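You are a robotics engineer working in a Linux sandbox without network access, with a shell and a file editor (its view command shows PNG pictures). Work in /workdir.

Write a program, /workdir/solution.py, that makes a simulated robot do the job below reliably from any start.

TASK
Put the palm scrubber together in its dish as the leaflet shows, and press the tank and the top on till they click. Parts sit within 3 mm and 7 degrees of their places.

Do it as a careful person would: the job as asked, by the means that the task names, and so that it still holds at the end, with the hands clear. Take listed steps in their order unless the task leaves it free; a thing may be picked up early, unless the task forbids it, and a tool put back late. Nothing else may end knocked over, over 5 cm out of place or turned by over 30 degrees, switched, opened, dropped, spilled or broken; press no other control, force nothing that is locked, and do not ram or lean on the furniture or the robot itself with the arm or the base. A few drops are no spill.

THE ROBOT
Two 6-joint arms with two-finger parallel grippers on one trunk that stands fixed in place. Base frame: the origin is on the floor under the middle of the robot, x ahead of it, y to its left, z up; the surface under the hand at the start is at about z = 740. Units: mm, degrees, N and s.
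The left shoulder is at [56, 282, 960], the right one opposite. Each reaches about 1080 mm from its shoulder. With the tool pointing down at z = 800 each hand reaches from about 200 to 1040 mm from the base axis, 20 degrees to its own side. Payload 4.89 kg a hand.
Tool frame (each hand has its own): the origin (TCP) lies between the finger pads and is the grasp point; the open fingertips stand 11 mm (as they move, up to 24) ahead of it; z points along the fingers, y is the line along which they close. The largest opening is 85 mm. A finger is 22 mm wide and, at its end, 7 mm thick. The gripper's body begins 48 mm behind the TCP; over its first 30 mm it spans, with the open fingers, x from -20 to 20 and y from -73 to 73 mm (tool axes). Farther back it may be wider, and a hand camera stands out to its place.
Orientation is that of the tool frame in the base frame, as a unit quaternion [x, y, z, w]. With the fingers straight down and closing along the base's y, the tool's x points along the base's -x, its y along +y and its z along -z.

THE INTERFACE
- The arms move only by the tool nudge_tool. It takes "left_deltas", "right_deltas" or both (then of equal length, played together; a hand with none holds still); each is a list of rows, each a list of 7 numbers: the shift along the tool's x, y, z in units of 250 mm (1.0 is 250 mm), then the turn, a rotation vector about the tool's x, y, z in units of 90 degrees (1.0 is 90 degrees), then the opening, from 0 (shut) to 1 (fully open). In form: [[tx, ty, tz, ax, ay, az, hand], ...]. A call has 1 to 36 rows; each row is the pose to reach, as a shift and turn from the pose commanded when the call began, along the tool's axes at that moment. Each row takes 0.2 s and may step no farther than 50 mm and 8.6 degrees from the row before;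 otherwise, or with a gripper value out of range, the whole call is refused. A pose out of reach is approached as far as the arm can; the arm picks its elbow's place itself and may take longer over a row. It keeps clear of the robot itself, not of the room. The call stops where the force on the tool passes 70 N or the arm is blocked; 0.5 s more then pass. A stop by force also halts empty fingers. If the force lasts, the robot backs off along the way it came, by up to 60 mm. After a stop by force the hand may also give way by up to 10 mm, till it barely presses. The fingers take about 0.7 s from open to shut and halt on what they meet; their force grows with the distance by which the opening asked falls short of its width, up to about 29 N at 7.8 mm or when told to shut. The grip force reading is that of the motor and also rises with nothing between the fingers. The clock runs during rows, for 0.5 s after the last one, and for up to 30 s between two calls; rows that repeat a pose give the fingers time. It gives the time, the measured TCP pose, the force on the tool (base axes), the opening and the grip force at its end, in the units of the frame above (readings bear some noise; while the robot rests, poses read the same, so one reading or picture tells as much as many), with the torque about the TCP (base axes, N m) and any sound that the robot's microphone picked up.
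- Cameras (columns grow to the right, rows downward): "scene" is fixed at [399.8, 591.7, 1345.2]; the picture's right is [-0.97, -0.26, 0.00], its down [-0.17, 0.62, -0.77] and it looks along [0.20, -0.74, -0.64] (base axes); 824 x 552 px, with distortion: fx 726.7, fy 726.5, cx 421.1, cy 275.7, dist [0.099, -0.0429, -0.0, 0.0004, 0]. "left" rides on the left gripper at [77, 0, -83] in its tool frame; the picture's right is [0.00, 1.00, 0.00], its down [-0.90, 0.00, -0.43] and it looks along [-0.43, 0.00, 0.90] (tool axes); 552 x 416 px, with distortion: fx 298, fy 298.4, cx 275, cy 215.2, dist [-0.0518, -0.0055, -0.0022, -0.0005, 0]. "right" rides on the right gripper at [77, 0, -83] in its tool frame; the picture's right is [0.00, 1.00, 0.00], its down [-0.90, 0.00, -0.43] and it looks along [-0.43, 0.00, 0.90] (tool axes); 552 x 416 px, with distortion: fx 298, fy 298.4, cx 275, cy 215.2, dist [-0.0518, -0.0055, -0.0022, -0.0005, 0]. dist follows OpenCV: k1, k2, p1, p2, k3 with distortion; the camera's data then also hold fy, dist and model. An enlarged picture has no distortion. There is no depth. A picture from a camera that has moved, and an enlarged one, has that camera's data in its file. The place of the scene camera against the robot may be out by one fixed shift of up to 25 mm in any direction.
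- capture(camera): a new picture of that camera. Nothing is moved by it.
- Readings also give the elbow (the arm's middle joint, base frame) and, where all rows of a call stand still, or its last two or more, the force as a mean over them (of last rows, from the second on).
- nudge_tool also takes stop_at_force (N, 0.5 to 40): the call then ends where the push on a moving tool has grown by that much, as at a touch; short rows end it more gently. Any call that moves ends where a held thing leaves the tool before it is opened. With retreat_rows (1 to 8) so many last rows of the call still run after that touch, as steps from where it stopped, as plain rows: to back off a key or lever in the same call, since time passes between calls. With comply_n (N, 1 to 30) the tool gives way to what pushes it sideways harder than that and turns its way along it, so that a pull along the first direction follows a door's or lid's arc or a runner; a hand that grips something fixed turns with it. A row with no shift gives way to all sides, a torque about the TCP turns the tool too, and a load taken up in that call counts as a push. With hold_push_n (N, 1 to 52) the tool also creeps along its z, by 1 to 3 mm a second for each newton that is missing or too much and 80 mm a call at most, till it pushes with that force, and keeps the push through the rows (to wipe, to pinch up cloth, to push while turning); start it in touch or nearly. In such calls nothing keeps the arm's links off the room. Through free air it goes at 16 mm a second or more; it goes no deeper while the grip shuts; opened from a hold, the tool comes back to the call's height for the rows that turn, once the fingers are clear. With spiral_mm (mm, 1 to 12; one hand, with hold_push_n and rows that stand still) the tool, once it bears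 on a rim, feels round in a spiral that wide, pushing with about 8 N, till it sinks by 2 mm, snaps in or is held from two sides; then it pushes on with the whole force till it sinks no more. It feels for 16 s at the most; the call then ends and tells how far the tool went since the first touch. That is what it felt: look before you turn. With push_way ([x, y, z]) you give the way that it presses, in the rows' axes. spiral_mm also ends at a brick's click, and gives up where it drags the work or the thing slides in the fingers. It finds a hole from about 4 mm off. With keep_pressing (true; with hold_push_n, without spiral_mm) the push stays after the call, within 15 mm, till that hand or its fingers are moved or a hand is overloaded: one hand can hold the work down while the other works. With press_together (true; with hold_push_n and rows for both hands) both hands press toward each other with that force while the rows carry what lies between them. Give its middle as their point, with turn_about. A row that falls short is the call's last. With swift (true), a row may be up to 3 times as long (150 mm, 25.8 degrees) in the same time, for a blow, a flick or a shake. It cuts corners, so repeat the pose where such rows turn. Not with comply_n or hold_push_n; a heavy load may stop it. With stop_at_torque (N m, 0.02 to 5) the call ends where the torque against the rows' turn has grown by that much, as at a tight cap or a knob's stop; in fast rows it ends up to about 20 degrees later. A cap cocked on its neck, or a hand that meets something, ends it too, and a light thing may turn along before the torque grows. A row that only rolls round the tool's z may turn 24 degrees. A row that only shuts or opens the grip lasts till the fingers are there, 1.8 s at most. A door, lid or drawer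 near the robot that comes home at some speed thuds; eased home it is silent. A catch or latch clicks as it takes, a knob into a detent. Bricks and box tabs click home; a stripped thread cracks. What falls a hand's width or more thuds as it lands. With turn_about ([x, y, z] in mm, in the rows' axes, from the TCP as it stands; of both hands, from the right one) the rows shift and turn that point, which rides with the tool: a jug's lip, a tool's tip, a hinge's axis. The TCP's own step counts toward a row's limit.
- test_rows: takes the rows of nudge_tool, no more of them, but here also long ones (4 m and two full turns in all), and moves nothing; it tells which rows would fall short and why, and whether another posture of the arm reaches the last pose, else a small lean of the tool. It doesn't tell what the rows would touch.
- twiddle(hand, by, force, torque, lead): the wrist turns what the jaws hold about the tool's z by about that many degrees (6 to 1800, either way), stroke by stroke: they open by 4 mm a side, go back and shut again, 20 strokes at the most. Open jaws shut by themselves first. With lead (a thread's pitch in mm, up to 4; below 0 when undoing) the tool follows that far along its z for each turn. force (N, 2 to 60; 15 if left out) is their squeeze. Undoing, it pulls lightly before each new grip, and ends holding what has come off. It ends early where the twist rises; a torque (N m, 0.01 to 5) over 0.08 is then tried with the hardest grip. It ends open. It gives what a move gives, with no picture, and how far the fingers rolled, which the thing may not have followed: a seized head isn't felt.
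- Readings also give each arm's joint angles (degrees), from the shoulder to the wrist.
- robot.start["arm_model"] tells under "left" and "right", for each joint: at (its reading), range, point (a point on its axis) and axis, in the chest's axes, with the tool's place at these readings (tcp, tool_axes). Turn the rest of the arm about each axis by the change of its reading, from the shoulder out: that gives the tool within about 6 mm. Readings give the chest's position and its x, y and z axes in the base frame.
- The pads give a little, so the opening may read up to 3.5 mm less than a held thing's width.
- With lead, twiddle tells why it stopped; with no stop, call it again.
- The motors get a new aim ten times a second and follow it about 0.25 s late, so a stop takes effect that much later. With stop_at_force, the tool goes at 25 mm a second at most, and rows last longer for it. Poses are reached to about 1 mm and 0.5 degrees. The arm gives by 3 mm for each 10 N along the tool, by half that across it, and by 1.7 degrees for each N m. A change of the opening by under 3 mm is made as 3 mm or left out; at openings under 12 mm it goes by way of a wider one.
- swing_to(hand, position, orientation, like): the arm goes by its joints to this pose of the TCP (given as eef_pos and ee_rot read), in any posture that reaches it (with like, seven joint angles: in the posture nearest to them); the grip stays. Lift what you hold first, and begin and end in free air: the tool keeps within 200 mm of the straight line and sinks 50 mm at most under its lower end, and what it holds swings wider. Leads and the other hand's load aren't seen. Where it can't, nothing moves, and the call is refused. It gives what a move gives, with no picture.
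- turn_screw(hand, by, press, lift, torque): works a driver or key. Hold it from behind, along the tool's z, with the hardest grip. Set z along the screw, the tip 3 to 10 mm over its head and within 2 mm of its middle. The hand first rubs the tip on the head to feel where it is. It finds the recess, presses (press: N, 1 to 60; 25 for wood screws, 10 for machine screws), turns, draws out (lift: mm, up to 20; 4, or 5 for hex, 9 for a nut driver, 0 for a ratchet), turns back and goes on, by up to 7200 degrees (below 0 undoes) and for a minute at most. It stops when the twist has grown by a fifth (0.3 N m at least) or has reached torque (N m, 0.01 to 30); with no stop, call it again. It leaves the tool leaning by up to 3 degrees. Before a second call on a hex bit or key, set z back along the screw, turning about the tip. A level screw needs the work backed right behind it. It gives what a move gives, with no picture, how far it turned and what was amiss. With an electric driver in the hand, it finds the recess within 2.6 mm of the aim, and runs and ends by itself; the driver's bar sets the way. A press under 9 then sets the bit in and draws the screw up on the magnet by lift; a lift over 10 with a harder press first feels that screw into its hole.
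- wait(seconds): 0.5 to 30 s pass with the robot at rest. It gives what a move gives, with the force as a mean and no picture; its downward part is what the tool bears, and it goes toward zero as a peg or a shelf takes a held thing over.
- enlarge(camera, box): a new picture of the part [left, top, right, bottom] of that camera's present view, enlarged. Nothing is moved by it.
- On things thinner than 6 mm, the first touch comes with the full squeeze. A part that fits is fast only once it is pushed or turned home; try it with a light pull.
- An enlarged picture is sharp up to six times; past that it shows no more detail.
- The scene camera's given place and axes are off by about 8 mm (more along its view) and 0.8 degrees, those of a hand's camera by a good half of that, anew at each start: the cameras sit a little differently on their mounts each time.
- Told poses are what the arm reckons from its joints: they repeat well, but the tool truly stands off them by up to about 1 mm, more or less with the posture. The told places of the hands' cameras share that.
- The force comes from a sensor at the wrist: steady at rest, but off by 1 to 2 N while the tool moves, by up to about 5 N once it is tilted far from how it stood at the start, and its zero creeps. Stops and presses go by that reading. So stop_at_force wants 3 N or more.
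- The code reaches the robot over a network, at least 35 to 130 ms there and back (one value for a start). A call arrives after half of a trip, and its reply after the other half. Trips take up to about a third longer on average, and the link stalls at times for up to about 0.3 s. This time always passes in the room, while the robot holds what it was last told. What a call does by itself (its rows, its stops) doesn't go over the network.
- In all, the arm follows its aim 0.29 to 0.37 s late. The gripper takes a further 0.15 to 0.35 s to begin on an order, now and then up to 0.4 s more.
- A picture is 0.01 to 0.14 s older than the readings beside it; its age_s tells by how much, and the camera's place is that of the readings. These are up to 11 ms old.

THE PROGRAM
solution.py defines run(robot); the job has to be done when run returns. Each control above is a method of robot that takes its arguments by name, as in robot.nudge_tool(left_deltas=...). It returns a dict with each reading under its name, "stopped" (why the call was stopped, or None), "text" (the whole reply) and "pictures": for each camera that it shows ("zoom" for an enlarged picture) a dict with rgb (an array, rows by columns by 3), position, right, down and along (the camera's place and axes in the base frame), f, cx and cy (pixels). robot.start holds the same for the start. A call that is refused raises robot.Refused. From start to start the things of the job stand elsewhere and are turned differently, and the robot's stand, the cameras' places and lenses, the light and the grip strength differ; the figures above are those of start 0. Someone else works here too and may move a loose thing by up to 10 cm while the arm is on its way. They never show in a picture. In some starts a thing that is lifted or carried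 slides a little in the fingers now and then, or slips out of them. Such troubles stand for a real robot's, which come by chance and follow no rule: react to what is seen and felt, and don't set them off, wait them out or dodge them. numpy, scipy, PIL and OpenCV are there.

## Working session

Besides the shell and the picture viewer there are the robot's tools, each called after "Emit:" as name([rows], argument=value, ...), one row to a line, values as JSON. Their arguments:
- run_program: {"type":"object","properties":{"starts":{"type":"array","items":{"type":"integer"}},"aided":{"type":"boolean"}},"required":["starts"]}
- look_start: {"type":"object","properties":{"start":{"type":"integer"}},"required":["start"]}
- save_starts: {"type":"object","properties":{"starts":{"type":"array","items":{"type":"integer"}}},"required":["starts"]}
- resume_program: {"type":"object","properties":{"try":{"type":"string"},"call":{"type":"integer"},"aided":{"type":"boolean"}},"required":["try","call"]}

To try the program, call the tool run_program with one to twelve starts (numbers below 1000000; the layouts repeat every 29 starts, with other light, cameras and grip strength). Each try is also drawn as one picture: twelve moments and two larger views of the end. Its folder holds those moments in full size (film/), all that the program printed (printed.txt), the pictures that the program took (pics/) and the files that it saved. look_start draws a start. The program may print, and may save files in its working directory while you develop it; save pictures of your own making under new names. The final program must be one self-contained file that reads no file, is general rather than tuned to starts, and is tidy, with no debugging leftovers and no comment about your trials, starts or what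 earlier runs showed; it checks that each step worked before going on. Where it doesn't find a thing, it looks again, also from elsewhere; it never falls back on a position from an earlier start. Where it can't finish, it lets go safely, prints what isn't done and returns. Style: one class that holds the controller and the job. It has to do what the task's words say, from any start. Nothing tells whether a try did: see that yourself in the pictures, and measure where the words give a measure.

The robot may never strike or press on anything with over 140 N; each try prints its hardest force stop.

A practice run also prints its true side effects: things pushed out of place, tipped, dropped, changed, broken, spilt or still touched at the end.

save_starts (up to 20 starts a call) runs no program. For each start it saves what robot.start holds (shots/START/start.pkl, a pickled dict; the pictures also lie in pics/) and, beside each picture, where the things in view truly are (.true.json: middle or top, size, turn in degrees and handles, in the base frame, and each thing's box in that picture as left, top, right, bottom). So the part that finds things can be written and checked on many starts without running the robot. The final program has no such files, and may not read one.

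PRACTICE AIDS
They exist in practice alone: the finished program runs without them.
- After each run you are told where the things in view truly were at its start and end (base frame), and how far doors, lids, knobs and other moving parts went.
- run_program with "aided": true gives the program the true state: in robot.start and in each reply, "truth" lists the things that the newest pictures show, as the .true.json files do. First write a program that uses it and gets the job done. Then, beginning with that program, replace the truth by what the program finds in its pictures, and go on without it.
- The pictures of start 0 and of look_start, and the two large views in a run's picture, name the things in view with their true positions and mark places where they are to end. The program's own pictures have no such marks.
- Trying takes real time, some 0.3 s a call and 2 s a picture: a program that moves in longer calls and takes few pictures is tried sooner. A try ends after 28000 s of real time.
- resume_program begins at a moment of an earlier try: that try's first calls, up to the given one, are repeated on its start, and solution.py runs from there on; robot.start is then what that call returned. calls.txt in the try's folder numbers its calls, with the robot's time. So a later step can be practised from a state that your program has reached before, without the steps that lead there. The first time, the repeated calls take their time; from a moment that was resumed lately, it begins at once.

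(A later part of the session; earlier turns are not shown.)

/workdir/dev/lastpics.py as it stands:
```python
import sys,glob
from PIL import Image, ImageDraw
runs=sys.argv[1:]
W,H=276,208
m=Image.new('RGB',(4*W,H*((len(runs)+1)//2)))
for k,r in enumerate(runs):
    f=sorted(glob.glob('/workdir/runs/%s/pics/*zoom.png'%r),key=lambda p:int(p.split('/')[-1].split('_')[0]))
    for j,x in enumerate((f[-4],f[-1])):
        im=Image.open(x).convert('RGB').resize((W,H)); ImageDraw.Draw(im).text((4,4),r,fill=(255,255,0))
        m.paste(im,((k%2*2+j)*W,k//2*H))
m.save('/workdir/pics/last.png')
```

View /workdir/pics/last.png

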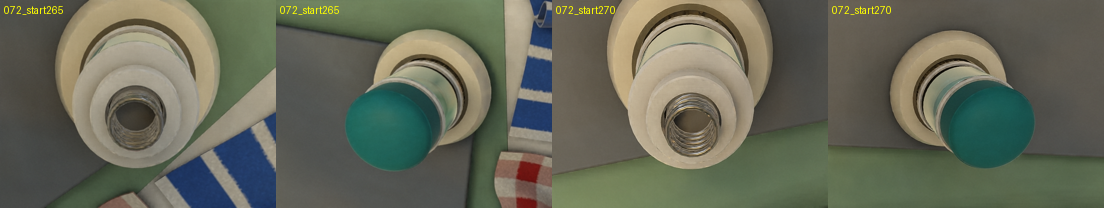

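Emit:
run_program(starts=[273,274,275,276,277,278,279,280,281,282,283,284])

```text
start 273: the program ran to its end; ended at 514 s after 349 calls; force stops 0; side effects: none; picture: runs/073_start273/film.png
truly, at the start (base frame, mm): scrubber dish middle [595.0, 69.0, 764.0], turned -127.0 degrees; bristle head middle [803.0, 221.0, 767.0], turned 18.0 degrees; soap valve middle [743.0, 29.0, 764.0], turned -168.0 degrees; tank seal middle [792.0, 16.0, 754.0], turned -179.0 degrees; pump spring middle [712.0, 173.0, 763.0], turned -72.0 degrees; soap tank middle [635.0, -100.0, 779.0], turned 29.0 degrees; pump top middle [728.0, -97.0, 768.0], turned 79.0 degrees; tray divider middle [675.0, -167.0, 766.0], turned 0.0 degrees; striped glass cloth middle [598.0, 405.0, 750.0], its own corners [[701.0, 506.0, 745.0], [540.0, 532.0, 741.0], [504.0, 291.0, 741.0], [692.0, 291.0, 743.0]], 55% lying open; cloth tray middle [705.0, -330.0, 760.0], turned -90.0 degrees; lemon curd jar middle [585.0, -560.0, 766.0], turned -90.0 degrees; small grey board middle [689.0, 73.0, 747.0], turned -88.0 degrees; checked tea towel middle [807.0, 401.0, 754.0], its own corners [[854.0, 437.0, 748.0], [751.0, 514.0, 726.0], [705.0, 285.0, 748.0], [917.0, 307.0, 741.0]], 37% lying open
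truly, at the end (base frame, mm): scrubber dish middle [622.0, 69.0, 764.0], turned -126.0 degrees; bristle head middle [623.0, 69.0, 779.0], turned 1.0 degrees; soap valve middle [623.0, 69.0, 797.0], turned -157.0 degrees; tank seal middle [623.0, 69.0, 789.0], turned 176.0 degrees; pump spring middle [622.0, 69.0, 845.0], turned -70.0 degrees; soap tank middle [623.0, 69.0, 819.0], turned 41.0 degrees; pump top middle [623.0, 69.0, 850.0], turned 87.0 degrees; lemon curd jar middle [585.0, -560.0, 766.0], turned -90.0 degrees; plum jam jar middle [575.0, -655.0, 766.0], turned -90.0 degrees; striped glass cloth middle [598.0, 405.0, 750.0], its own corners [[701.0, 506.0, 745.0], [540.0, 532.0, 741.0], [504.0, 291.0, 741.0], [692.0, 291.0, 743.0]], 55% lying open; shortbread box middle [705.0, -560.0, 756.0], turned 3.0 degrees; fudge box middle [690.0, -650.0, 755.0], turned -4.0 degrees; cloth tray middle [705.0, -330.0, 760.0], turned -90.0 degrees; brown carton left bottom flap middle [600.0, -805.0, 748.0], turned to 0.0 degrees (shut 90.0, open 0.0); brown carton front bottom flap middle [596.0, -830.0, 742.0], turned to 0.0 degrees (shut 90.0, open 0.0)
truly, parts that move: brown carton left bottom flap turns from 90 (shut) to 0 (open) degrees: 0 at the start, 0 to 0 on the way, 0 at the end; brown carton front bottom flap turns from 90 (shut) to 0 (open) degrees: 0 at the start, 0 to 0 on the way, 0 at the end
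The scrubber is put together.

start 274: the program ran to its end; ended at 386 s after 259 calls; force stops 0; side effects: none; picture: runs/073_start274/film.png
truly, at the start (base frame, mm): scrubber dish middle [541.0, -33.0, 764.0], turned -110.0 degrees; bristle head middle [698.0, -21.0, 769.0], turned 112.0 degrees; soap valve middle [575.0, 115.0, 764.0], turned 148.0 degrees; tank seal middle [498.0, 139.0, 756.0], turned 136.0 degrees; pump spring middle [656.0, -185.0, 763.0], turned 30.0 degrees; soap tank middle [653.0, -122.0, 779.0], turned 109.0 degrees; pump top middle [557.0, -190.0, 768.0], turned -88.0 degrees; tray divider middle [575.0, -267.0, 766.0], turned 0.0 degrees; cloth tray middle [605.0, -430.0, 760.0], turned -90.0 degrees; striped glass cloth middle [497.0, 305.0, 750.0], its own corners [[601.0, 406.0, 745.0], [440.0, 432.0, 741.0], [404.0, 191.0, 741.0], [592.0, 192.0, 743.0]], 55% lying open; small grey board middle [586.0, -29.0, 747.0], turned -88.0 degrees; checked tea towel middle [707.0, 302.0, 754.0], its own corners [[754.0, 338.0, 748.0], [651.0, 414.0, 726.0], [604.0, 185.0, 748.0], [817.0, 208.0, 741.0]], 37% lying open; scrubber leaflet middle [866.0, -51.0, 874.0], turned -93.0 degrees; shortbread box middle [605.0, -660.0, 756.0], turned 3.0 degrees; lemon curd jar middle [485.0, -660.0, 766.0], turned -90.0 degrees
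truly, at the end (base frame, mm): scrubber dish middle [542.0, -32.0, 764.0], turned -110.0 degrees; bristle head middle [543.0, -32.0, 779.0], turned 128.0 degrees; soap valve middle [543.0, -32.0, 797.0], turned 152.0 degrees; tank seal middle [543.0, -32.0, 789.0], turned 119.0 degrees; pump spring middle [543.0, -33.0, 845.0], turned 44.0 degrees; soap tank middle [543.0, -32.0, 819.0], turned 109.0 degrees; pump top middle [543.0, -32.0, 850.0], turned -73.0 degrees; lemon curd jar middle [485.0, -660.0, 766.0], turned -90.0 degrees; cloth tray middle [605.0, -430.0, 760.0], turned -90.0 degrees; striped glass cloth middle [497.0, 305.0, 750.0], its own corners [[601.0, 406.0, 745.0], [440.0, 432.0, 741.0], [404.0, 191.0, 741.0], [592.0, 192.0, 743.0]], 55% lying open; shortbread box middle [605.0, -660.0, 756.0], turned 3.0 degrees; plum jam jar middle [475.0, -755.0, 766.0], turned -90.0 degrees; tray divider middle [575.0, -267.0, 766.0], turned 0.0 degrees; fudge box middle [590.0, -750.0, 755.0], turned -4.0 degrees; checked tea towel middle [707.0, 302.0, 754.0], its own corners [[754.0, 338.0, 748.0], [651.0, 414.0, 726.0], [604.0, 185.0, 748.0], [817.0, 208.0, 741.0]], 37% lying open
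The scrubber is put together.

start 275: the program ran to its end; ended at 463 s after 282 calls; force stops 0; side effects: none; picture: runs/073_start275/film.png
truly, at the start (base frame, mm): scrubber dish middle [731.0, 77.0, 764.0], turned -153.0 degrees; bristle head middle [752.0, 199.0, 773.0], turned 25.0 degrees; soap valve middle [618.0, 68.0, 764.0], turned 25.0 degrees; tank seal middle [599.0, 142.0, 756.0], turned -72.0 degrees; pump spring middle [638.0, -92.0, 763.0], turned 147.0 degrees; soap tank middle [730.0, -35.0, 779.0], turned -90.0 degrees; pump top middle [716.0, -115.0, 768.0], turned -167.0 degrees; tray divider middle [675.0, -167.0, 766.0], turned 0.0 degrees; striped glass cloth middle [598.0, 405.0, 750.0], its own corners [[701.0, 506.0, 745.0], [540.0, 532.0, 741.0], [504.0, 291.0, 741.0], [692.0, 291.0, 743.0]], 55% lying open; cloth tray middle [705.0, -330.0, 760.0], turned -90.0 degrees; checked tea towel middle [807.0, 401.0, 754.0], its own corners [[854.0, 437.0, 748.0], [751.0, 514.0, 726.0], [705.0, 285.0, 748.0], [917.0, 307.0, 741.0]], 37% lying open; small grey board middle [695.0, 70.0, 747.0], turned -90.0 degrees
truly, at the end (base frame, mm): scrubber dish middle [731.0, 77.0, 764.0], turned -153.0 degrees; bristle head middle [733.0, 76.0, 779.0], turned 23.0 degrees; soap valve middle [733.0, 76.0, 797.0], turned 22.0 degrees; tank seal middle [732.0, 77.0, 789.0], turned -54.0 degrees; pump spring middle [732.0, 76.0, 845.0], turned 160.0 degrees; soap tank middle [733.0, 76.0, 819.0], turned -73.0 degrees; pump top middle [733.0, 76.0, 850.0], turned -107.0 degrees; lemon curd jar middle [585.0, -560.0, 766.0], turned -90.0 degrees; striped glass cloth middle [598.0, 405.0, 750.0], its own corners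 [[701.0, 506.0, 745.0], [540.0, 532.0, 741.0], [504.0, 291.0, 741.0], [692.0, 291.0, 743.0]], 55% lying open; plum jam jar middle [575.0, -655.0, 766.0], turned -90.0 degrees; shortbread box middle [705.0, -560.0, 756.0], turned 3.0 degrees; fudge box middle [690.0, -650.0, 755.0], turned -4.0 degrees; cloth tray middle [705.0, -330.0, 760.0], turned -90.0 degrees; brown carton left bottom flap middle [600.0, -805.0, 748.0], turned to 0.0 degrees (shut 90.0, open 0.0); brown carton front bottom flap middle [596.0, -830.0, 742.0], turned to 0.0 degrees (shut 90.0, open 0.0)
truly, parts that move: brown carton left bottom flap turns from 90 (shut) to 0 (open) degrees: 0 at the start, 0 to 0 on the way, 0 at the end; brown carton front bottom flap turns from 90 (shut) to 0 (open) degrees: 0 at the start, 0 to 0 on the way, 0 at the end
Setback with the head: it has moved.
The scrubber is put together.

start 276: the program ran to its end; ended at 453 s after 290 calls; force stops 0; side effects: none; picture: runs/073_start276/film.png
truly, at the start (base frame, mm): scrubber dish middle [642.0, 25.0, 764.0], turned -170.0 degrees; bristle head middle [763.0, 223.0, 768.0], turned 43.0 degrees; soap valve middle [556.0, -121.0, 764.0], turned -115.0 degrees; tank seal middle [549.0, 216.0, 756.0], turned -1.0 degrees; pump spring middle [521.0, 84.0, 751.0], turned -89.0 degrees; soap tank middle [758.0, 64.0, 774.0], turned 31.0 degrees; pump top middle [535.0, 26.0, 764.0], turned -165.0 degrees; tray divider middle [625.0, -167.0, 766.0], turned 0.0 degrees; small grey board middle [645.0, 70.0, 747.0], turned -90.0 degrees; checked tea towel middle [757.0, 401.0, 754.0], its own corners [[804.0, 437.0, 748.0], [701.0, 514.0, 726.0], [655.0, 285.0, 748.0],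 [867.0, 307.0, 741.0]], 37% lying open; striped glass cloth middle [548.0, 405.0, 750.0], its own corners [[651.0, 506.0, 745.0], [490.0, 532.0, 741.0], [454.0, 291.0, 741.0], [642.0, 291.0, 743.0]], 55% lying open; cloth tray middle [655.0, -330.0, 760.0], turned -90.0 degrees; scrubber leaflet middle [919.0, 43.0, 874.0], turned -88.0 degrees
truly, at the end (base frame, mm): scrubber dish middle [643.0, 25.0, 764.0], turned -170.0 degrees; bristle head middle [644.0, 24.0, 779.0], turned 10.0 degrees; soap valve middle [644.0, 24.0, 797.0], turned -86.0 degrees; tank seal middle [644.0, 24.0, 789.0], turned -10.0 degrees; pump spring middle [644.0, 24.0, 845.0], turned -17.0 degrees; soap tank middle [644.0, 24.0, 819.0], turned 14.0 degrees; pump top middle [644.0, 24.0, 850.0], turned -166.0 degrees; lemon curd jar middle [535.0, -560.0, 766.0], turned -90.0 degrees; striped glass cloth middle [548.0, 405.0, 750.0], its own corners [[651.0, 506.0, 745.0], [490.0, 532.0, 741.0], [454.0, 291.0, 741.0], [642.0, 291.0, 743.0]], 55% lying open; plum jam jar middle [525.0, -655.0, 766.0], turned -90.0 degrees; shortbread box middle [655.0, -560.0, 756.0], turned 3.0 degrees; fudge box middle [640.0, -650.0, 755.0], turned -4.0 degrees; cloth tray middle [655.0, -330.0, 760.0], turned -90.0 degrees; brown carton left bottom flap middle [550.0, -805.0, 748.0], turned to 0.0 degrees (shut 90.0, open 0.0); checked tea towel middle [757.0, 401.0, 754.0], its own corners [[804.0, 437.0, 748.0], [701.0, 514.0, 726.0], [655.0, 285.0, 748.0], [867.0, 307.0, 741.0]], 37% lying open; brown carton front bottom flap middle [546.0, -830.0, 742.0], turned to 0.0 degrees (shut 90.0, open 0.0)
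truly, parts that move: brown carton left bottom flap turns from 90 (shut) to 0 (open) degrees: 0 at the start, 0 to 0 on the way, 0 at the end; brown carton front bottom flap turns from 90 (shut) to 0 (open) degrees: 0 at the start, 0 to 0 on the way, 0 at the end
The scrubber is put together.

start 277: the program ran to its end; ended at 475 s after 307 calls; force stops 0; side effects: none; picture: runs/073_start277/film.png
truly, at the start (base frame, mm): scrubber dish middle [570.0, 51.0, 764.0], turned 70.0 degrees; bristle head middle [726.0, 65.0, 773.0], turned 127.0 degrees; soap valve middle [560.0, 180.0, 764.0], turned -148.0 degrees; tank seal middle [657.0, 177.0, 756.0], turned 70.0 degrees; pump spring middle [554.0, -128.0, 763.0], turned -170.0 degrees; soap tank middle [783.0, -20.0, 766.0], turned 86.0 degrees; pump top middle [613.0, -168.0, 768.0], turned 88.0 degrees; tray divider middle [625.0, -217.0, 766.0], turned 0.0 degrees; cloth tray middle [655.0, -380.0, 760.0], turned -90.0 degrees; striped glass cloth middle [547.0, 355.0, 750.0], its own corners [[651.0, 456.0, 745.0], [490.0, 482.0, 741.0], [454.0, 241.0, 741.0], [641.0, 242.0, 743.0]], 55% lying open; checked tea towel middle [757.0, 352.0, 754.0], its own corners [[804.0, 388.0, 748.0], [701.0, 464.0, 726.0], [654.0, 235.0, 748.0], [867.0, 258.0, 741.0]], 37% lying open; small grey board middle [645.0, 20.0, 747.0], turned -90.0 degrees
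truly, at the end (base frame, mm): scrubber dish middle [570.0, 51.0, 764.0], turned 70.0 degrees; bristle head middle [572.0, 51.0, 779.0], turned 113.0 degrees; soap valve middle [572.0, 52.0, 797.0], turned -159.0 degrees; tank seal middle [571.0, 51.0, 789.0], turned 54.0 degrees; pump spring middle [572.0, 51.0, 845.0], turned -159.0 degrees; soap tank middle [572.0, 51.0, 819.0], turned -57.0 degrees; pump top middle [572.0, 51.0, 850.0], turned 133.0 degrees; lemon curd jar middle [535.0, -610.0, 766.0], turned -90.0 degrees; striped glass cloth middle [547.0, 355.0, 750.0], its own corners [[651.0, 456.0, 745.0], [490.0, 482.0, 741.0], [454.0, 241.0, 741.0], [641.0, 242.0, 743.0]], 55% lying open; plum jam jar middle [525.0, -705.0, 766.0], turned -90.0 degrees; shortbread box middle [655.0, -610.0, 756.0], turned 3.0 degrees; cloth tray middle [655.0, -380.0, 760.0], turned -90.0 degrees; fudge box middle [640.0, -700.0, 755.0], turned -4.0 degrees; tray divider middle [625.0, -217.0, 766.0], turned 0.0 degrees; checked tea towel middle [757.0, 352.0, 754.0], its own corners [[804.0, 388.0, 748.0], [701.0, 464.0, 726.0], [654.0, 235.0, 748.0], [867.0, 258.0, 741.0]], 37% lying open; brown carton left bottom flap middle [550.0, -855.0, 748.0], turned to 0.0 degrees (shut 90.0, open 0.0)
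truly, parts that move: brown carton left bottom flap turns from 90 (shut) to 0 (open) degrees: 0 at the start, 0 to 0 on the way, 0 at the end
The scrubber is put together.

start 278: the program ran to its end; ended at 591 s after 342 calls; force stops 0; side effects: none; picture: runs/073_start278/film.png
truly, at the start (base frame, mm): scrubber dish middle [689.0, 123.0, 764.0], turned -147.0 degrees; bristle head middle [654.0, 278.0, 773.0], turned 117.0 degrees; soap valve middle [564.0, -61.0, 764.0], turned 122.0 degrees; tank seal middle [554.0, 281.0, 755.0], turned 139.0 degrees; pump spring middle [670.0, -90.0, 751.0], turned -179.0 degrees; soap tank middle [735.0, -9.0, 779.0], turned 25.0 degrees; pump top middle [619.0, -19.0, 768.0], turned -74.0 degrees; small grey board middle [653.0, 120.0, 747.0], turned -90.0 degrees; cloth tray middle [655.0, -280.0, 760.0], turned -90.0 degrees; shortbread box middle [655.0, -510.0, 756.0], turned 3.0 degrees; scrubber leaflet middle [913.0, 83.0, 874.0], turned -86.0 degrees; checked tea towel middle [757.0, 451.0, 754.0], its own corners [[804.0, 487.0, 748.0], [701.0, 564.0, 726.0], [655.0, 335.0, 748.0], [867.0, 357.0, 741.0]], 37% lying open; striped glass cloth middle [548.0, 455.0, 750.0], its own corners [[651.0, 556.0, 745.0], [490.0, 582.0, 741.0], [454.0, 341.0, 741.0], [642.0, 341.0, 743.0]], 55% lying open; lemon curd jar middle [535.0, -510.0, 766.0], turned -90.0 degrees; tray divider middle [625.0, -117.0, 766.0], turned 0.0 degrees; fudge box middle [640.0, -600.0, 755.0], turned -4.0 degrees
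truly, at the end (base frame, mm): scrubber dish middle [690.0, 123.0, 764.0], turned -147.0 degrees; bristle head middle [691.0, 123.0, 779.0], turned 101.0 degrees; soap valve middle [691.0, 123.0, 797.0], turned 132.0 degrees; tank seal middle [691.0, 123.0, 789.0], turned 126.0 degrees; pump spring middle [691.0, 123.0, 845.0], turned 126.0 degrees; soap tank middle [691.0, 123.0, 819.0], turned 41.0 degrees; pump top middle [691.0, 123.0, 850.0], turned -58.0 degrees; lemon curd jar middle [535.0, -510.0, 766.0], turned -90.0 degrees; plum jam jar middle [525.0, -605.0, 766.0], turned -90.0 degrees; striped glass cloth middle [548.0, 455.0, 750.0], its own corners [[651.0, 556.0, 745.0], [490.0, 582.0, 741.0], [454.0, 341.0, 741.0], [642.0, 341.0, 743.0]], 55% lying open; shortbread box middle [655.0, -510.0, 756.0], turned 3.0 degrees; fudge box middle [640.0, -600.0, 755.0], turned -4.0 degrees; brown carton left bottom flap middle [550.0, -755.0, 748.0], turned to 0.0 degrees (shut 90.0, open 0.0); brown carton front bottom flap middle [546.0, -780.0, 742.0], turned to 0.0 degrees (shut 90.0, open 0.0); cloth tray middle [655.0, -280.0, 760.0], turned -90.0 degrees; brown carton left wall middle [625.0, -755.0, 748.0], turned to 2.0 degrees (shut 90.0, open 0.0)
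truly, parts that move: brown carton left bottom flap turns from 90 (shut) to 0 (open) degrees: 0 at the start, 0 to 0 on the way, 0 at the end; brown carton front bottom flap turns from 90 (shut) to 0 (open) degrees: 0 at the start, 0 to 0 on the way, 0 at the end; brown carton left wall turns from 90 (shut) to 0 (open) degrees: 2 at the start, 2 to 2 on the way, 2 at the end
Setback with the spring: it has moved.
The scrubber is put together.

start 279: the program ran to its end; ended at 614 s after 381 calls; force stops 0; side effects: none; picture: runs/073_start279/film.png
truly, at the start (base frame, mm): scrubber dish middle [590.0, 26.0, 764.0], turned -60.0 degrees; bristle head middle [705.0, 113.0, 773.0], turned -94.0 degrees; soap valve middle [588.0, 115.0, 764.0], turned -22.0 degrees; tank seal middle [639.0, 173.0, 756.0], turned -94.0 degrees; pump spring middle [683.0, -150.0, 763.0], turned -28.0 degrees; soap tank middle [775.0, -151.0, 767.0], turned 88.0 degrees; pump top middle [602.0, -111.0, 768.0], turned -169.0 degrees; tray divider middle [625.0, -217.0, 766.0], turned 0.0 degrees; cloth tray middle [655.0, -380.0, 760.0], turned -90.0 degrees; striped glass cloth middle [548.0, 355.0, 750.0], its own corners [[651.0, 456.0, 745.0], [490.0, 482.0, 741.0], [454.0, 241.0, 741.0], [642.0, 241.0, 743.0]], 55% lying open; small grey board middle [664.0, 11.0, 747.0], turned -94.0 degrees; checked tea towel middle [757.0, 351.0, 754.0], its own corners [[804.0, 387.0, 748.0], [701.0, 464.0, 726.0], [655.0, 235.0, 748.0], [867.0, 257.0, 741.0]], 37% lying open
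truly, at the end (base frame, mm): scrubber dish middle [591.0, 27.0, 764.0], turned -61.0 degrees; bristle head middle [591.0, 28.0, 779.0], turned -111.0 degrees; soap valve middle [591.0, 28.0, 797.0], turned 46.0 degrees; tank seal middle [591.0, 27.0, 789.0], turned -111.0 degrees; pump spring middle [591.0, 28.0, 845.0], turned -15.0 degrees; soap tank middle [591.0, 28.0, 819.0], turned 109.0 degrees; pump top middle [591.0, 28.0, 850.0], turned -156.0 degrees; lemon curd jar middle [535.0, -610.0, 766.0], turned -90.0 degrees; striped glass cloth middle [548.0, 355.0, 750.0], its own corners [[651.0, 456.0, 745.0], [490.0, 482.0, 741.0], [454.0, 241.0, 741.0], [642.0, 241.0, 743.0]], 55% lying open; plum jam jar middle [525.0, -705.0, 766.0], turned -90.0 degrees; shortbread box middle [655.0, -610.0, 756.0], turned 3.0 degrees; cloth tray middle [655.0, -380.0, 760.0], turned -90.0 degrees; fudge box middle [640.0, -700.0, 755.0], turned -4.0 degrees; tray divider middle [625.0, -217.0, 766.0], turned 0.0 degrees; checked tea towel middle [757.0, 351.0, 754.0], its own corners [[804.0, 387.0, 748.0], [701.0, 464.0, 726.0], [655.0, 235.0, 748.0], [867.0, 257.0, 741.0]], 37% lying open; brown carton left bottom flap middle [550.0, -855.0, 748.0], turned to 0.0 degrees (shut 90.0, open 0.0)
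truly, parts that move: brown carton left bottom flap turns from 90 (shut) to 0 (open) degrees: 0 at the start, 0 to 0 on the way, 0 at the end
Setback with the valve: it has moved.
The scrubber is put together.

start 280: the program ran to its end; ended at 401 s after 266 calls; force stops 0; side effects: none; picture: runs/073_start280/film.png
truly, at the start (base frame, mm): scrubber dish middle [593.0, -91.0, 764.0], turned -88.0 degrees; bristle head middle [705.0, 52.0, 768.0], turned 49.0 degrees; soap valve middle [689.0, -221.0, 764.0], turned 25.0 degrees; tank seal middle [509.0, 9.0, 756.0], turned 5.0 degrees; pump spring middle [571.0, 68.0, 763.0], turned -52.0 degrees; soap tank middle [597.0, -239.0, 779.0], turned 9.0 degrees; pump top middle [518.0, -239.0, 768.0], turned -142.0 degrees; striped glass cloth middle [497.0, 255.0, 750.0], its own corners [[601.0, 356.0, 745.0], [440.0, 382.0, 741.0], [404.0, 141.0, 741.0], [592.0, 142.0, 743.0]], 55% lying open; checked tea towel middle [707.0, 252.0, 754.0], its own corners [[754.0, 288.0, 748.0], [651.0, 364.0, 726.0], [604.0, 135.0, 748.0], [817.0, 158.0, 741.0]], 37% lying open; tray divider middle [575.0, -317.0, 766.0], turned 0.0 degrees; small grey board middle [593.0, -91.0, 747.0], turned -88.0 degrees; cloth tray middle [605.0, -480.0, 760.0], turned -90.0 degrees; scrubber leaflet middle [847.0, -84.0, 874.0], turned -88.0 degrees
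truly, at the end (base frame, mm): scrubber dish middle [593.0, -91.0, 764.0], turned -88.0 degrees; bristle head middle [594.0, -91.0, 779.0], turned 33.0 degrees; soap valve middle [594.0, -91.0, 797.0], turned 42.0 degrees; tank seal middle [594.0, -91.0, 789.0], turned -12.0 degrees; pump spring middle [595.0, -90.0, 845.0], turned -62.0 degrees; soap tank middle [594.0, -91.0, 819.0], turned 23.0 degrees; pump top middle [594.0, -91.0, 850.0], turned -128.0 degrees; cloth tray middle [605.0, -480.0, 760.0], turned -90.0 degrees; lemon curd jar middle [485.0, -710.0, 766.0], turned -90.0 degrees; tray divider middle [575.0, -317.0, 766.0], turned 0.0 degrees; striped glass cloth middle [497.0, 255.0, 750.0], its own corners [[601.0, 356.0, 745.0], [440.0, 382.0, 741.0], [404.0, 141.0, 741.0], [592.0, 142.0, 743.0]], 55% lying open; shortbread box middle [605.0, -710.0, 756.0], turned 3.0 degrees; plum jam jar middle [475.0, -805.0, 766.0], turned -90.0 degrees; fudge box middle [590.0, -800.0, 755.0], turned -4.0 degrees; checked tea towel middle [707.0, 252.0, 754.0], its own corners [[754.0, 288.0, 748.0], [651.0, 364.0, 726.0], [604.0, 135.0, 748.0], [817.0, 158.0, 741.0]], 37% lying open
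The scrubber is put together.

start 281: the program ran to its end; ended at 532 s after 341 calls; force stops 0; side effects: none; picture: runs/073_start281/film.png
truly, at the start (base frame, mm): scrubber dish middle [595.0, -80.0, 764.0], turned -90.0 degrees; bristle head middle [670.0, 57.0, 773.0], turned 90.0 degrees; soap valve middle [482.0, 0.0, 747.0], turned -90.0 degrees; tank seal middle [560.0, 80.0, 756.0], turned -90.0 degrees; pump spring middle [490.0, 103.0, 751.0], turned -76.0 degrees; soap tank middle [667.0, -256.0, 779.0], turned 179.0 degrees; pump top middle [535.0, -256.0, 768.0], turned 163.0 degrees; striped glass cloth middle [498.0, 255.0, 750.0], its own corners [[601.0, 356.0, 745.0], [440.0, 382.0, 741.0], [404.0, 141.0, 741.0], [592.0, 141.0, 743.0]], 55% lying open; checked tea towel middle [707.0, 251.0, 754.0], its own corners [[754.0, 287.0, 748.0], [651.0, 364.0, 726.0], [605.0, 135.0, 748.0], [817.0, 157.0, 741.0]], 37% lying open; tray divider middle [575.0, -317.0, 766.0], turned 0.0 degrees; cloth tray middle [605.0, -480.0, 760.0], turned -90.0 degrees; small grey board middle [595.0, -80.0, 747.0], turned -90.0 degrees; scrubber leaflet middle [829.0, -95.0, 874.0], turned -88.0 degrees
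truly, at the end (base frame, mm): scrubber dish middle [595.0, -80.0, 764.0], turned -90.0 degrees; bristle head middle [596.0, -79.0, 779.0], turned 72.0 degrees; soap valve middle [596.0, -79.0, 797.0], turned -64.0 degrees; tank seal middle [596.0, -79.0, 789.0], turned -108.0 degrees; pump spring middle [596.0, -78.0, 845.0], turned -90.0 degrees; soap tank middle [596.0, -79.0, 819.0], turned 162.0 degrees; pump top middle [596.0, -79.0, 850.0], turned 116.0 degrees; cloth tray middle [605.0, -480.0, 760.0], turned -90.0 degrees; lemon curd jar middle [485.0, -710.0, 766.0], turned -90.0 degrees; tray divider middle [575.0, -317.0, 766.0], turned 0.0 degrees; striped glass cloth middle [498.0, 255.0, 750.0], its own corners [[601.0, 356.0, 745.0], [440.0, 382.0, 741.0], [404.0, 141.0, 741.0], [592.0, 141.0, 743.0]], 55% lying open; shortbread box middle [605.0, -710.0, 756.0], turned 3.0 degrees; plum jam jar middle [475.0, -805.0, 766.0], turned -90.0 degrees; fudge box middle [590.0, -800.0, 755.0], turned -4.0 degrees; checked tea towel middle [707.0, 251.0, 754.0], its own corners [[754.0, 287.0, 748.0], [651.0, 364.0, 726.0], [605.0, 135.0, 748.0], [817.0, 157.0, 741.0]], 37% lying open
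Setback with the valve: it has moved.
Setback with the spring: it has slid in the fingers.
The scrubber is put together.

start 282: the program ran to its end; ended at 406 s after 277 calls; force stops 0; side effects: none; picture: runs/073_start282/film.png
truly, at the start (base frame, mm): scrubber dish middle [741.0, 19.0, 764.0], turned -93.0 degrees; bristle head middle [864.0, 138.0, 768.0], turned -172.0 degrees; soap valve middle [638.0, 31.0, 752.0], turned -70.0 degrees; tank seal middle [699.0, 154.0, 756.0], turned -26.0 degrees; pump spring middle [646.0, -128.0, 763.0], turned -117.0 degrees; soap tank middle [819.0, -138.0, 779.0], turned -2.0 degrees; pump top middle [831.0, -52.0, 768.0], turned 109.0 degrees; tray divider middle [725.0, -217.0, 766.0], turned 0.0 degrees; striped glass cloth middle [648.0, 355.0, 750.0], its own corners [[751.0, 456.0, 745.0], [590.0, 482.0, 741.0], [554.0, 241.0, 741.0], [742.0, 241.0, 743.0]], 55% lying open; small grey board middle [741.0, 19.0, 747.0], turned -93.0 degrees; cloth tray middle [755.0, -380.0, 760.0], turned -90.0 degrees
truly, at the end (base frame, mm): scrubber dish middle [741.0, 19.0, 764.0], turned -93.0 degrees; bristle head middle [742.0, 20.0, 779.0], turned -170.0 degrees; soap valve middle [742.0, 19.0, 797.0], turned -49.0 degrees; tank seal middle [742.0, 19.0, 789.0], turned 19.0 degrees; pump spring middle [742.0, 19.0, 845.0], turned -104.0 degrees; soap tank middle [742.0, 20.0, 819.0], turned 14.0 degrees; pump top middle [742.0, 20.0, 850.0], turned 125.0 degrees; lemon curd jar middle [635.0, -610.0, 766.0], turned -90.0 degrees; striped glass cloth middle [648.0, 355.0, 750.0], its own corners [[751.0, 456.0, 745.0], [590.0, 482.0, 741.0], [554.0, 241.0, 741.0], [742.0,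 241.0, 743.0]], 55% lying open; plum jam jar middle [625.0, -705.0, 766.0], turned -90.0 degrees; shortbread box middle [755.0, -610.0, 756.0], turned 3.0 degrees; cloth tray middle [755.0, -380.0, 760.0], turned -90.0 degrees; fudge box middle [740.0, -700.0, 755.0], turned -4.0 degrees
The scrubber is put together.

start 283: the program ran to its end; ended at 475 s after 316 calls; force stops 0; side effects: none; picture: runs/073_start283/film.png
truly, at the start (base frame, mm): scrubber dish middle [670.0, -22.0, 764.0], turned -9.0 degrees; bristle head middle [790.0, 24.0, 773.0], turned -90.0 degrees; soap valve middle [662.0, -102.0, 764.0], turned 41.0 degrees; tank seal middle [685.0, 79.0, 756.0], turned -114.0 degrees; pump spring middle [838.0, -104.0, 763.0], turned 142.0 degrees; soap tank middle [812.0, -198.0, 779.0], turned -173.0 degrees; pump top middle [689.0, -262.0, 768.0], turned 13.0 degrees; striped glass cloth middle [648.0, 255.0, 750.0], its own corners [[751.0, 356.0, 745.0], [590.0, 382.0, 741.0], [554.0, 141.0, 741.0], [742.0, 141.0, 743.0]], 55% lying open; tray divider middle [725.0, -317.0, 766.0], turned 0.0 degrees; cloth tray middle [755.0, -480.0, 760.0], turned -90.0 degrees; checked tea towel middle [857.0, 251.0, 754.0], its own corners [[904.0, 287.0, 748.0], [801.0, 364.0, 726.0], [755.0, 135.0, 748.0], [967.0, 157.0, 741.0]], 37% lying open; small grey board middle [754.0, -81.0, 747.0], turned -90.0 degrees
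truly, at the end (base frame, mm): scrubber dish middle [689.0, -23.0, 764.0], turned -11.0 degrees; bristle head middle [690.0, -22.0, 779.0], turned -87.0 degrees; soap valve middle [690.0, -22.0, 797.0], turned 43.0 degrees; tank seal middle [690.0, -22.0, 789.0], turned -49.0 degrees; soap tank middle [690.0, -22.0, 819.0], turned -155.0 degrees; pump top middle [690.0, -22.0, 850.0], turned -33.0 degrees; lemon curd jar middle [635.0, -710.0, 766.0], turned -90.0 degrees; striped glass cloth middle [648.0, 255.0, 750.0], its own corners [[751.0, 356.0, 745.0], [590.0, 382.0, 741.0], [554.0, 141.0, 741.0], [742.0, 141.0, 743.0]], 55% lying open; cloth tray middle [755.0, -480.0, 760.0], turned -90.0 degrees; tray divider middle [725.0, -317.0, 766.0], turned 0.0 degrees; plum jam jar middle [625.0, -805.0, 766.0], turned -90.0 degrees
Setback with the seal: it has slid in the fingers.
The scrubber is put together.

start 284: the program ran to its end; ended at 553 s after 354 calls; force stops 0; side effects: none; picture: runs/073_start284/film.png
truly, at the start (base frame, mm): scrubber dish middle [648.0, 106.0, 764.0], turned -155.0 degrees; bristle head middle [768.0, 139.0, 773.0], turned 160.0 degrees; soap valve middle [659.0, -165.0, 764.0], turned 176.0 degrees; tank seal middle [596.0, -1.0, 754.0], turned -59.0 degrees; pump spring middle [714.0, -123.0, 763.0], turned 13.0 degrees; soap tank middle [835.0, -119.0, 766.0], turned -88.0 degrees; pump top middle [720.0, -202.0, 768.0], turned -113.0 degrees; striped glass cloth middle [597.0, 305.0, 750.0], its own corners [[701.0, 406.0, 745.0], [540.0, 432.0, 741.0], [504.0, 191.0, 741.0], [692.0, 192.0, 743.0]], 55% lying open; tray divider middle [675.0, -267.0, 766.0], turned 0.0 degrees;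 cloth tray middle [705.0, -430.0, 760.0], turned -90.0 degrees; checked tea towel middle [807.0, 302.0, 754.0], its own corners [[854.0, 338.0, 748.0], [751.0, 414.0, 726.0], [704.0, 185.0, 748.0], [917.0, 208.0, 741.0]], 37% lying open; small grey board middle [696.0, -26.0, 747.0], turned -89.0 degrees
truly, at the end (base frame, mm): scrubber dish middle [649.0, 106.0, 764.0], turned -155.0 degrees; bristle head middle [650.0, 107.0, 779.0], turned -169.0 degrees; soap valve middle [649.0, 108.0, 797.0], turned -169.0 degrees; tank seal middle [649.0, 107.0, 789.0], turned -75.0 degrees; pump spring middle [649.0, 107.0, 845.0], turned 41.0 degrees; soap tank middle [650.0, 107.0, 819.0], turned 116.0 degrees; pump top middle [650.0, 107.0, 850.0], turned -129.0 degrees; lemon curd jar middle [585.0, -660.0, 766.0], turned -90.0 degrees; striped glass cloth middle [597.0, 305.0, 750.0], its own corners [[701.0, 406.0, 745.0], [540.0, 432.0, 741.0], [504.0, 191.0, 741.0], [692.0, 192.0, 743.0]], 55% lying open; plum jam jar middle [575.0, -755.0, 766.0], turned -90.0 degrees; cloth tray middle [705.0, -430.0, 760.0], turned -90.0 degrees; shortbread box middle [705.0, -660.0, 756.0], turned 3.0 degrees; tray divider middle [675.0, -267.0, 766.0], turned 0.0 degrees; fudge box middle [690.0, -750.0, 755.0], turned -4.0 degrees
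Setback with the spring: it has moved.
The scrubber is put together.
```

```bash
cd /workdir && cmp solution.py /tmp/solution_v9.py && wc -l solution.py && python3 dev/lastpics.py 073_start283; ls pics | head
```

```text
1546 solution.py
jam.png
last.png
leaf.png
m.png
m0.png
m1.png
m2.png
z16.png
z25.png
```

Emit:
run_program(starts=[285,286,287,288,289])

```text
start 285: the program ran to its end; ended at 431 s after 283 calls; force stops 0; side effects: none; picture: runs/074_start285/film.png
truly, at the start (base frame, mm): scrubber dish middle [691.0, -110.0, 764.0], turned 25.0 degrees; bristle head middle [794.0, 61.0, 773.0], turned -130.0 degrees; soap valve middle [809.0, -107.0, 764.0], turned -30.0 degrees; tank seal middle [700.0, 90.0, 756.0], turned -147.0 degrees; pump spring middle [779.0, -256.0, 763.0], turned 45.0 degrees; soap tank middle [845.0, -42.0, 779.0], turned 119.0 degrees; pump top middle [641.0, -212.0, 764.0], turned 148.0 degrees; striped glass cloth middle [647.0, 255.0, 750.0], its own corners [[751.0, 356.0, 745.0], [590.0, 382.0, 741.0], [554.0, 141.0, 741.0], [742.0, 142.0, 743.0]], 55% lying open; tray divider middle [725.0, -317.0, 766.0], turned 0.0 degrees; cloth tray middle [755.0, -480.0, 760.0], turned -90.0 degrees; lemon curd jar middle [635.0, -710.0, 766.0], turned -90.0 degrees; shortbread box middle [755.0, -710.0, 756.0], turned 3.0 degrees; small grey board middle [761.0, -79.0, 747.0], turned -95.0 degrees; checked tea towel middle [857.0, 252.0, 754.0], its own corners [[904.0, 288.0, 748.0], [801.0, 364.0, 726.0], [754.0, 135.0, 748.0], [967.0, 158.0, 741.0]], 37% lying open
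truly, at the end (base frame, mm): scrubber dish middle [692.0, -110.0, 764.0], turned 24.0 degrees; bristle head middle [692.0, -110.0, 779.0], turned -147.0 degrees; tank seal middle [692.0, -109.0, 789.0], turned -164.0 degrees; pump spring middle [692.0, -110.0, 845.0], turned 45.0 degrees; soap tank middle [692.0, -110.0, 819.0], turned 116.0 degrees; pump top middle [692.0, -110.0, 850.0], turned 151.0 degrees; lemon curd jar middle [635.0, -710.0, 766.0], turned -90.0 degrees; striped glass cloth middle [647.0, 255.0, 750.0], its own corners [[751.0, 356.0, 745.0], [590.0, 382.0, 741.0], [554.0, 141.0, 741.0], [742.0, 142.0, 743.0]], 55% lying open; cloth tray middle [755.0, -480.0, 760.0], turned -90.0 degrees; tray divider middle [725.0, -317.0, 766.0], turned 0.0 degrees; plum jam jar middle [625.0, -805.0, 766.0], turned -90.0 degrees
The scrubber is put together.

start 286: the program ran to its end; ended at 486 s after 297 calls; force stops 0; side effects: none; picture: runs/074_start286/film.png
truly, at the start (base frame, mm): scrubber dish middle [595.0, -94.0, 764.0], turned -89.0 degrees; bristle head middle [707.0, 60.0, 768.0], turned 88.0 degrees; soap valve middle [697.0, -52.0, 752.0], turned 57.0 degrees; tank seal middle [592.0, 62.0, 756.0], turned 46.0 degrees; pump spring middle [498.0, 74.0, 763.0], turned -6.0 degrees; soap tank middle [591.0, -191.0, 779.0], turned 29.0 degrees; pump top middle [484.0, -129.0, 763.0], turned 102.0 degrees; striped glass cloth middle [497.0, 255.0, 750.0], its own corners [[601.0, 356.0, 745.0], [440.0, 382.0, 741.0], [404.0, 141.0, 741.0], [592.0, 142.0, 743.0]], 55% lying open; checked tea towel middle [707.0, 252.0, 754.0], its own corners [[754.0, 288.0, 748.0], [651.0, 364.0, 726.0], [604.0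, 135.0, 748.0], [817.0, 158.0, 741.0]], 37% lying open; tray divider middle [575.0, -317.0, 766.0], turned 0.0 degrees; small grey board middle [595.0, -94.0, 747.0], turned -89.0 degrees; cloth tray middle [605.0, -480.0, 760.0], turned -90.0 degrees; scrubber leaflet middle [841.0, -121.0, 874.0], turned -90.0 degrees
truly, at the end (base frame, mm): scrubber dish middle [596.0, -94.0, 764.0], turned -89.0 degrees; bristle head middle [597.0, -93.0, 779.0], turned 72.0 degrees; soap valve middle [596.0, -92.0, 797.0], turned 54.0 degrees; tank seal middle [596.0, -93.0, 789.0], turned 26.0 degrees; pump spring middle [596.0, -92.0, 845.0], turned -24.0 degrees; soap tank middle [597.0, -93.0, 819.0], turned 27.0 degrees; pump top middle [597.0, -93.0, 850.0], turned 103.0 degrees; cloth tray middle [605.0, -480.0, 760.0], turned -90.0 degrees; lemon curd jar middle [485.0, -710.0, 766.0], turned -90.0 degrees; tray divider middle [575.0, -317.0, 766.0], turned 0.0 degrees; striped glass cloth middle [497.0, 255.0, 750.0], its own corners [[601.0, 356.0, 745.0], [440.0, 382.0, 741.0], [404.0, 141.0, 741.0], [592.0, 142.0, 743.0]], 55% lying open; shortbread box middle [605.0, -710.0, 756.0], turned 3.0 degrees; plum jam jar middle [475.0, -805.0, 766.0], turned -90.0 degrees; fudge box middle [590.0, -800.0, 755.0], turned -4.0 degrees; checked tea towel middle [707.0, 252.0, 754.0], its own corners [[754.0, 288.0, 748.0], [651.0, 364.0, 726.0], [604.0, 135.0, 748.0], [817.0, 158.0, 741.0]], 37% lying open
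The scrubber is put together.

start 287: the program ran to its end; ended at 451 s after 296 calls; force stops 0; side effects: none; picture: runs/074_start287/film.png
truly, at the start (base frame, mm): scrubber dish middle [499.0, -6.0, 764.0], turned 114.0 degrees; bristle head middle [657.0, -108.0, 773.0], turned -163.0 degrees; soap valve middle [656.0, -28.0, 764.0], turned -104.0 degrees; tank seal middle [635.0, 82.0, 756.0], turned 26.0 degrees; pump spring middle [505.0, 93.0, 763.0], turned -35.0 degrees; soap tank middle [665.0, -206.0, 779.0], turned 170.0 degrees; pump top middle [512.0, -190.0, 768.0], turned -36.0 degrees; checked tea towel middle [707.0, 301.0, 754.0], its own corners [[754.0, 337.0, 748.0], [651.0, 414.0, 726.0], [605.0, 185.0, 748.0], [817.0, 207.0, 741.0]], 37% lying open; tray divider middle [575.0, -267.0, 766.0], turned 0.0 degrees; striped glass cloth middle [498.0, 305.0, 750.0], its own corners [[601.0, 406.0, 745.0], [440.0, 432.0, 741.0], [404.0, 191.0, 741.0], [592.0, 191.0, 743.0]], 55% lying open; small grey board middle [581.0, -40.0, 747.0], turned -93.0 degrees; cloth tray middle [605.0, -430.0, 760.0], turned -90.0 degrees; scrubber leaflet middle [829.0, -47.0, 874.0], turned -89.0 degrees
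truly, at the end (base frame, mm): scrubber dish middle [519.0, -7.0, 764.0], turned 117.0 degrees; bristle head middle [520.0, -7.0, 779.0], turned -147.0 degrees; soap valve middle [519.0, -6.0, 797.0], turned -102.0 degrees; tank seal middle [519.0, -7.0, 789.0], turned 25.0 degrees; soap tank middle [520.0, -7.0, 819.0], turned 171.0 degrees; pump top middle [520.0, -7.0, 850.0], turned -24.0 degrees; lemon curd jar middle [485.0, -660.0, 766.0], turned -90.0 degrees; cloth tray middle [605.0, -430.0, 760.0], turned -90.0 degrees; striped glass cloth middle [498.0, 305.0, 750.0], its own corners [[601.0, 406.0, 745.0], [440.0, 432.0, 741.0], [404.0, 191.0, 741.0], [592.0, 191.0, 743.0]], 55% lying open; shortbread box middle [605.0, -660.0, 756.0], turned 3.0 degrees; plum jam jar middle [475.0, -755.0, 766.0], turned -90.0 degrees; tray divider middle [575.0, -267.0, 766.0], turned 0.0 degrees; fudge box middle [590.0, -750.0, 755.0], turned -4.0 degrees; checked tea towel middle [707.0, 301.0, 754.0], its own corners [[754.0, 337.0, 748.0], [651.0, 414.0, 726.0], [605.0, 185.0, 748.0], [817.0, 207.0, 741.0]], 37% lying open
Setback with the seal: it has moved.
The scrubber is put together.

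start 288: the program ran to its end; ended at 461 s after 299 calls; force stops 0; side effects: none; picture: runs/074_start288/film.png
truly, at the start (base frame, mm): scrubber dish middle [619.0, -37.0, 764.0], turned 13.0 degrees; bristle head middle [657.0, 131.0, 773.0], turned -21.0 degrees; soap valve middle [763.0, 151.0, 764.0], turned 176.0 degrees; tank seal middle [721.0, -52.0, 756.0], turned 28.0 degrees; pump spring middle [671.0, -133.0, 763.0], turned 14.0 degrees; soap tank middle [774.0, -196.0, 779.0], turned -81.0 degrees; pump top middle [638.0, -204.0, 768.0], turned -59.0 degrees; tray divider middle [675.0, -267.0, 766.0], turned 0.0 degrees; striped glass cloth middle [598.0, 305.0, 750.0], its own corners [[701.0, 406.0, 745.0], [540.0, 432.0, 741.0], [504.0, 191.0, 741.0], [692.0, 191.0, 743.0]], 55% lying open; cloth tray middle [705.0, -430.0, 760.0], turned -90.0 degrees; small grey board middle [706.0, -31.0, 747.0], turned -92.0 degrees; checked tea towel middle [807.0, 301.0, 754.0], its own corners [[854.0, 337.0, 748.0], [751.0, 414.0, 726.0], [705.0, 185.0, 748.0], [917.0, 207.0, 741.0]], 37% lying open; scrubber leaflet middle [930.0, -71.0, 874.0], turned -87.0 degrees
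truly, at the end (base frame, mm): scrubber dish middle [638.0, -36.0, 764.0], turned 12.0 degrees; bristle head middle [639.0, -36.0, 779.0], turned -22.0 degrees; soap valve middle [639.0, -36.0, 797.0], turned -178.0 degrees; tank seal middle [639.0, -36.0, 789.0], turned 25.0 degrees; pump spring middle [639.0, -36.0, 845.0], turned 25.0 degrees; soap tank middle [639.0, -36.0, 819.0], turned -51.0 degrees; pump top middle [639.0, -36.0, 850.0], turned -91.0 degrees; lemon curd jar middle [585.0, -660.0, 766.0], turned -90.0 degrees; striped glass cloth middle [598.0, 305.0, 750.0], its own corners [[701.0, 406.0, 745.0], [540.0, 432.0, 741.0], [504.0, 191.0, 741.0], [692.0, 191.0, 743.0]], 55% lying open; plum jam jar middle [575.0, -755.0, 766.0], turned -90.0 degrees; cloth tray middle [705.0, -430.0, 760.0], turned -90.0 degrees; shortbread box middle [705.0, -660.0, 756.0], turned 3.0 degrees; tray divider middle [675.0, -267.0, 766.0], turned 0.0 degrees
The scrubber is put together.

start 289: the program ran to its end; ended at 419 s after 273 calls; force stops 0; side effects: none; picture: runs/074_start289/film.png
truly, at the start (base frame, mm): scrubber dish middle [513.0, 124.0, 764.0], turned 24.0 degrees; bristle head middle [634.0, 156.0, 773.0], turned 63.0 degrees; soap valve middle [687.0, 279.0, 764.0], turned 129.0 degrees; tank seal middle [594.0, 245.0, 756.0], turned -164.0 degrees; pump spring middle [630.0, -42.0, 763.0], turned -140.0 degrees; soap tank middle [667.0, 31.0, 779.0], turned -115.0 degrees; pump top middle [508.0, -71.0, 765.0], turned -138.0 degrees; tray divider middle [575.0, -117.0, 766.0], turned 0.0 degrees; checked tea towel middle [707.0, 451.0, 754.0], its own corners [[754.0, 487.0, 748.0], [651.0, 564.0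, 726.0], [605.0, 335.0, 748.0], [817.0, 357.0, 741.0]], 37% lying open; cloth tray middle [605.0, -280.0, 760.0], turned -90.0 degrees; striped glass cloth middle [498.0, 455.0, 750.0], its own corners [[601.0, 556.0, 745.0], [440.0, 582.0, 741.0], [404.0, 341.0, 741.0], [592.0, 341.0, 743.0]], 55% lying open; small grey board middle [595.0, 120.0, 747.0], turned -90.0 degrees
truly, at the end (base frame, mm): scrubber dish middle [528.0, 124.0, 764.0], turned 24.0 degrees; bristle head middle [529.0, 123.0, 779.0], turned 62.0 degrees; soap valve middle [529.0, 123.0, 797.0], turned 108.0 degrees; tank seal middle [529.0, 123.0, 789.0], turned 178.0 degrees; soap tank middle [529.0, 123.0, 819.0], turned -116.0 degrees; pump top middle [529.0, 123.0, 850.0], turned -65.0 degrees; lemon curd jar middle [485.0, -510.0, 766.0], turned -90.0 degrees; plum jam jar middle [475.0, -605.0, 766.0], turned -90.0 degrees; striped glass cloth middle [498.0, 455.0, 750.0], its own corners [[601.0, 556.0, 745.0], [440.0, 582.0, 741.0], [404.0, 341.0, 741.0], [592.0, 341.0, 743.0]], 55% lying open; shortbread box middle [605.0, -510.0, 756.0], turned 3.0 degrees; fudge box middle [590.0, -600.0, 755.0], turned -4.0 degrees; brown carton left bottom flap middle [500.0, -755.0, 748.0], turned to 0.0 degrees (shut 90.0, open 0.0); cloth tray middle [605.0, -280.0, 760.0], turned -90.0 degrees; checked tea towel middle [707.0, 451.0, 754.0], its own corners [[754.0, 487.0, 748.0], [651.0, 564.0, 726.0], [605.0, 335.0, 748.0], [817.0, 357.0, 741.0]], 37% lying open; brown carton front bottom flap middle [496.0, -780.0, 742.0], turned to 0.0 degrees (shut 90.0, open 0.0); brown carton left wall middle [575.0, -755.0, 748.0], turned to 2.0 degrees (shut 90.0, open 0.0)
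truly, parts that move: brown carton left bottom flap turns from 90 (shut) to 0 (open) degrees: 0 at the start, 0 to 0 on the way, 0 at the end; brown carton front bottom flap turns from 90 (shut) to 0 (open) degrees: 0 at the start, 0 to 0 on the way, 0 at the end; brown carton left wall turns from 90 (shut) to 0 (open) degrees: 2 at the start, 2 to 2 on the way, 2 at the end
The scrubber is put together.
```

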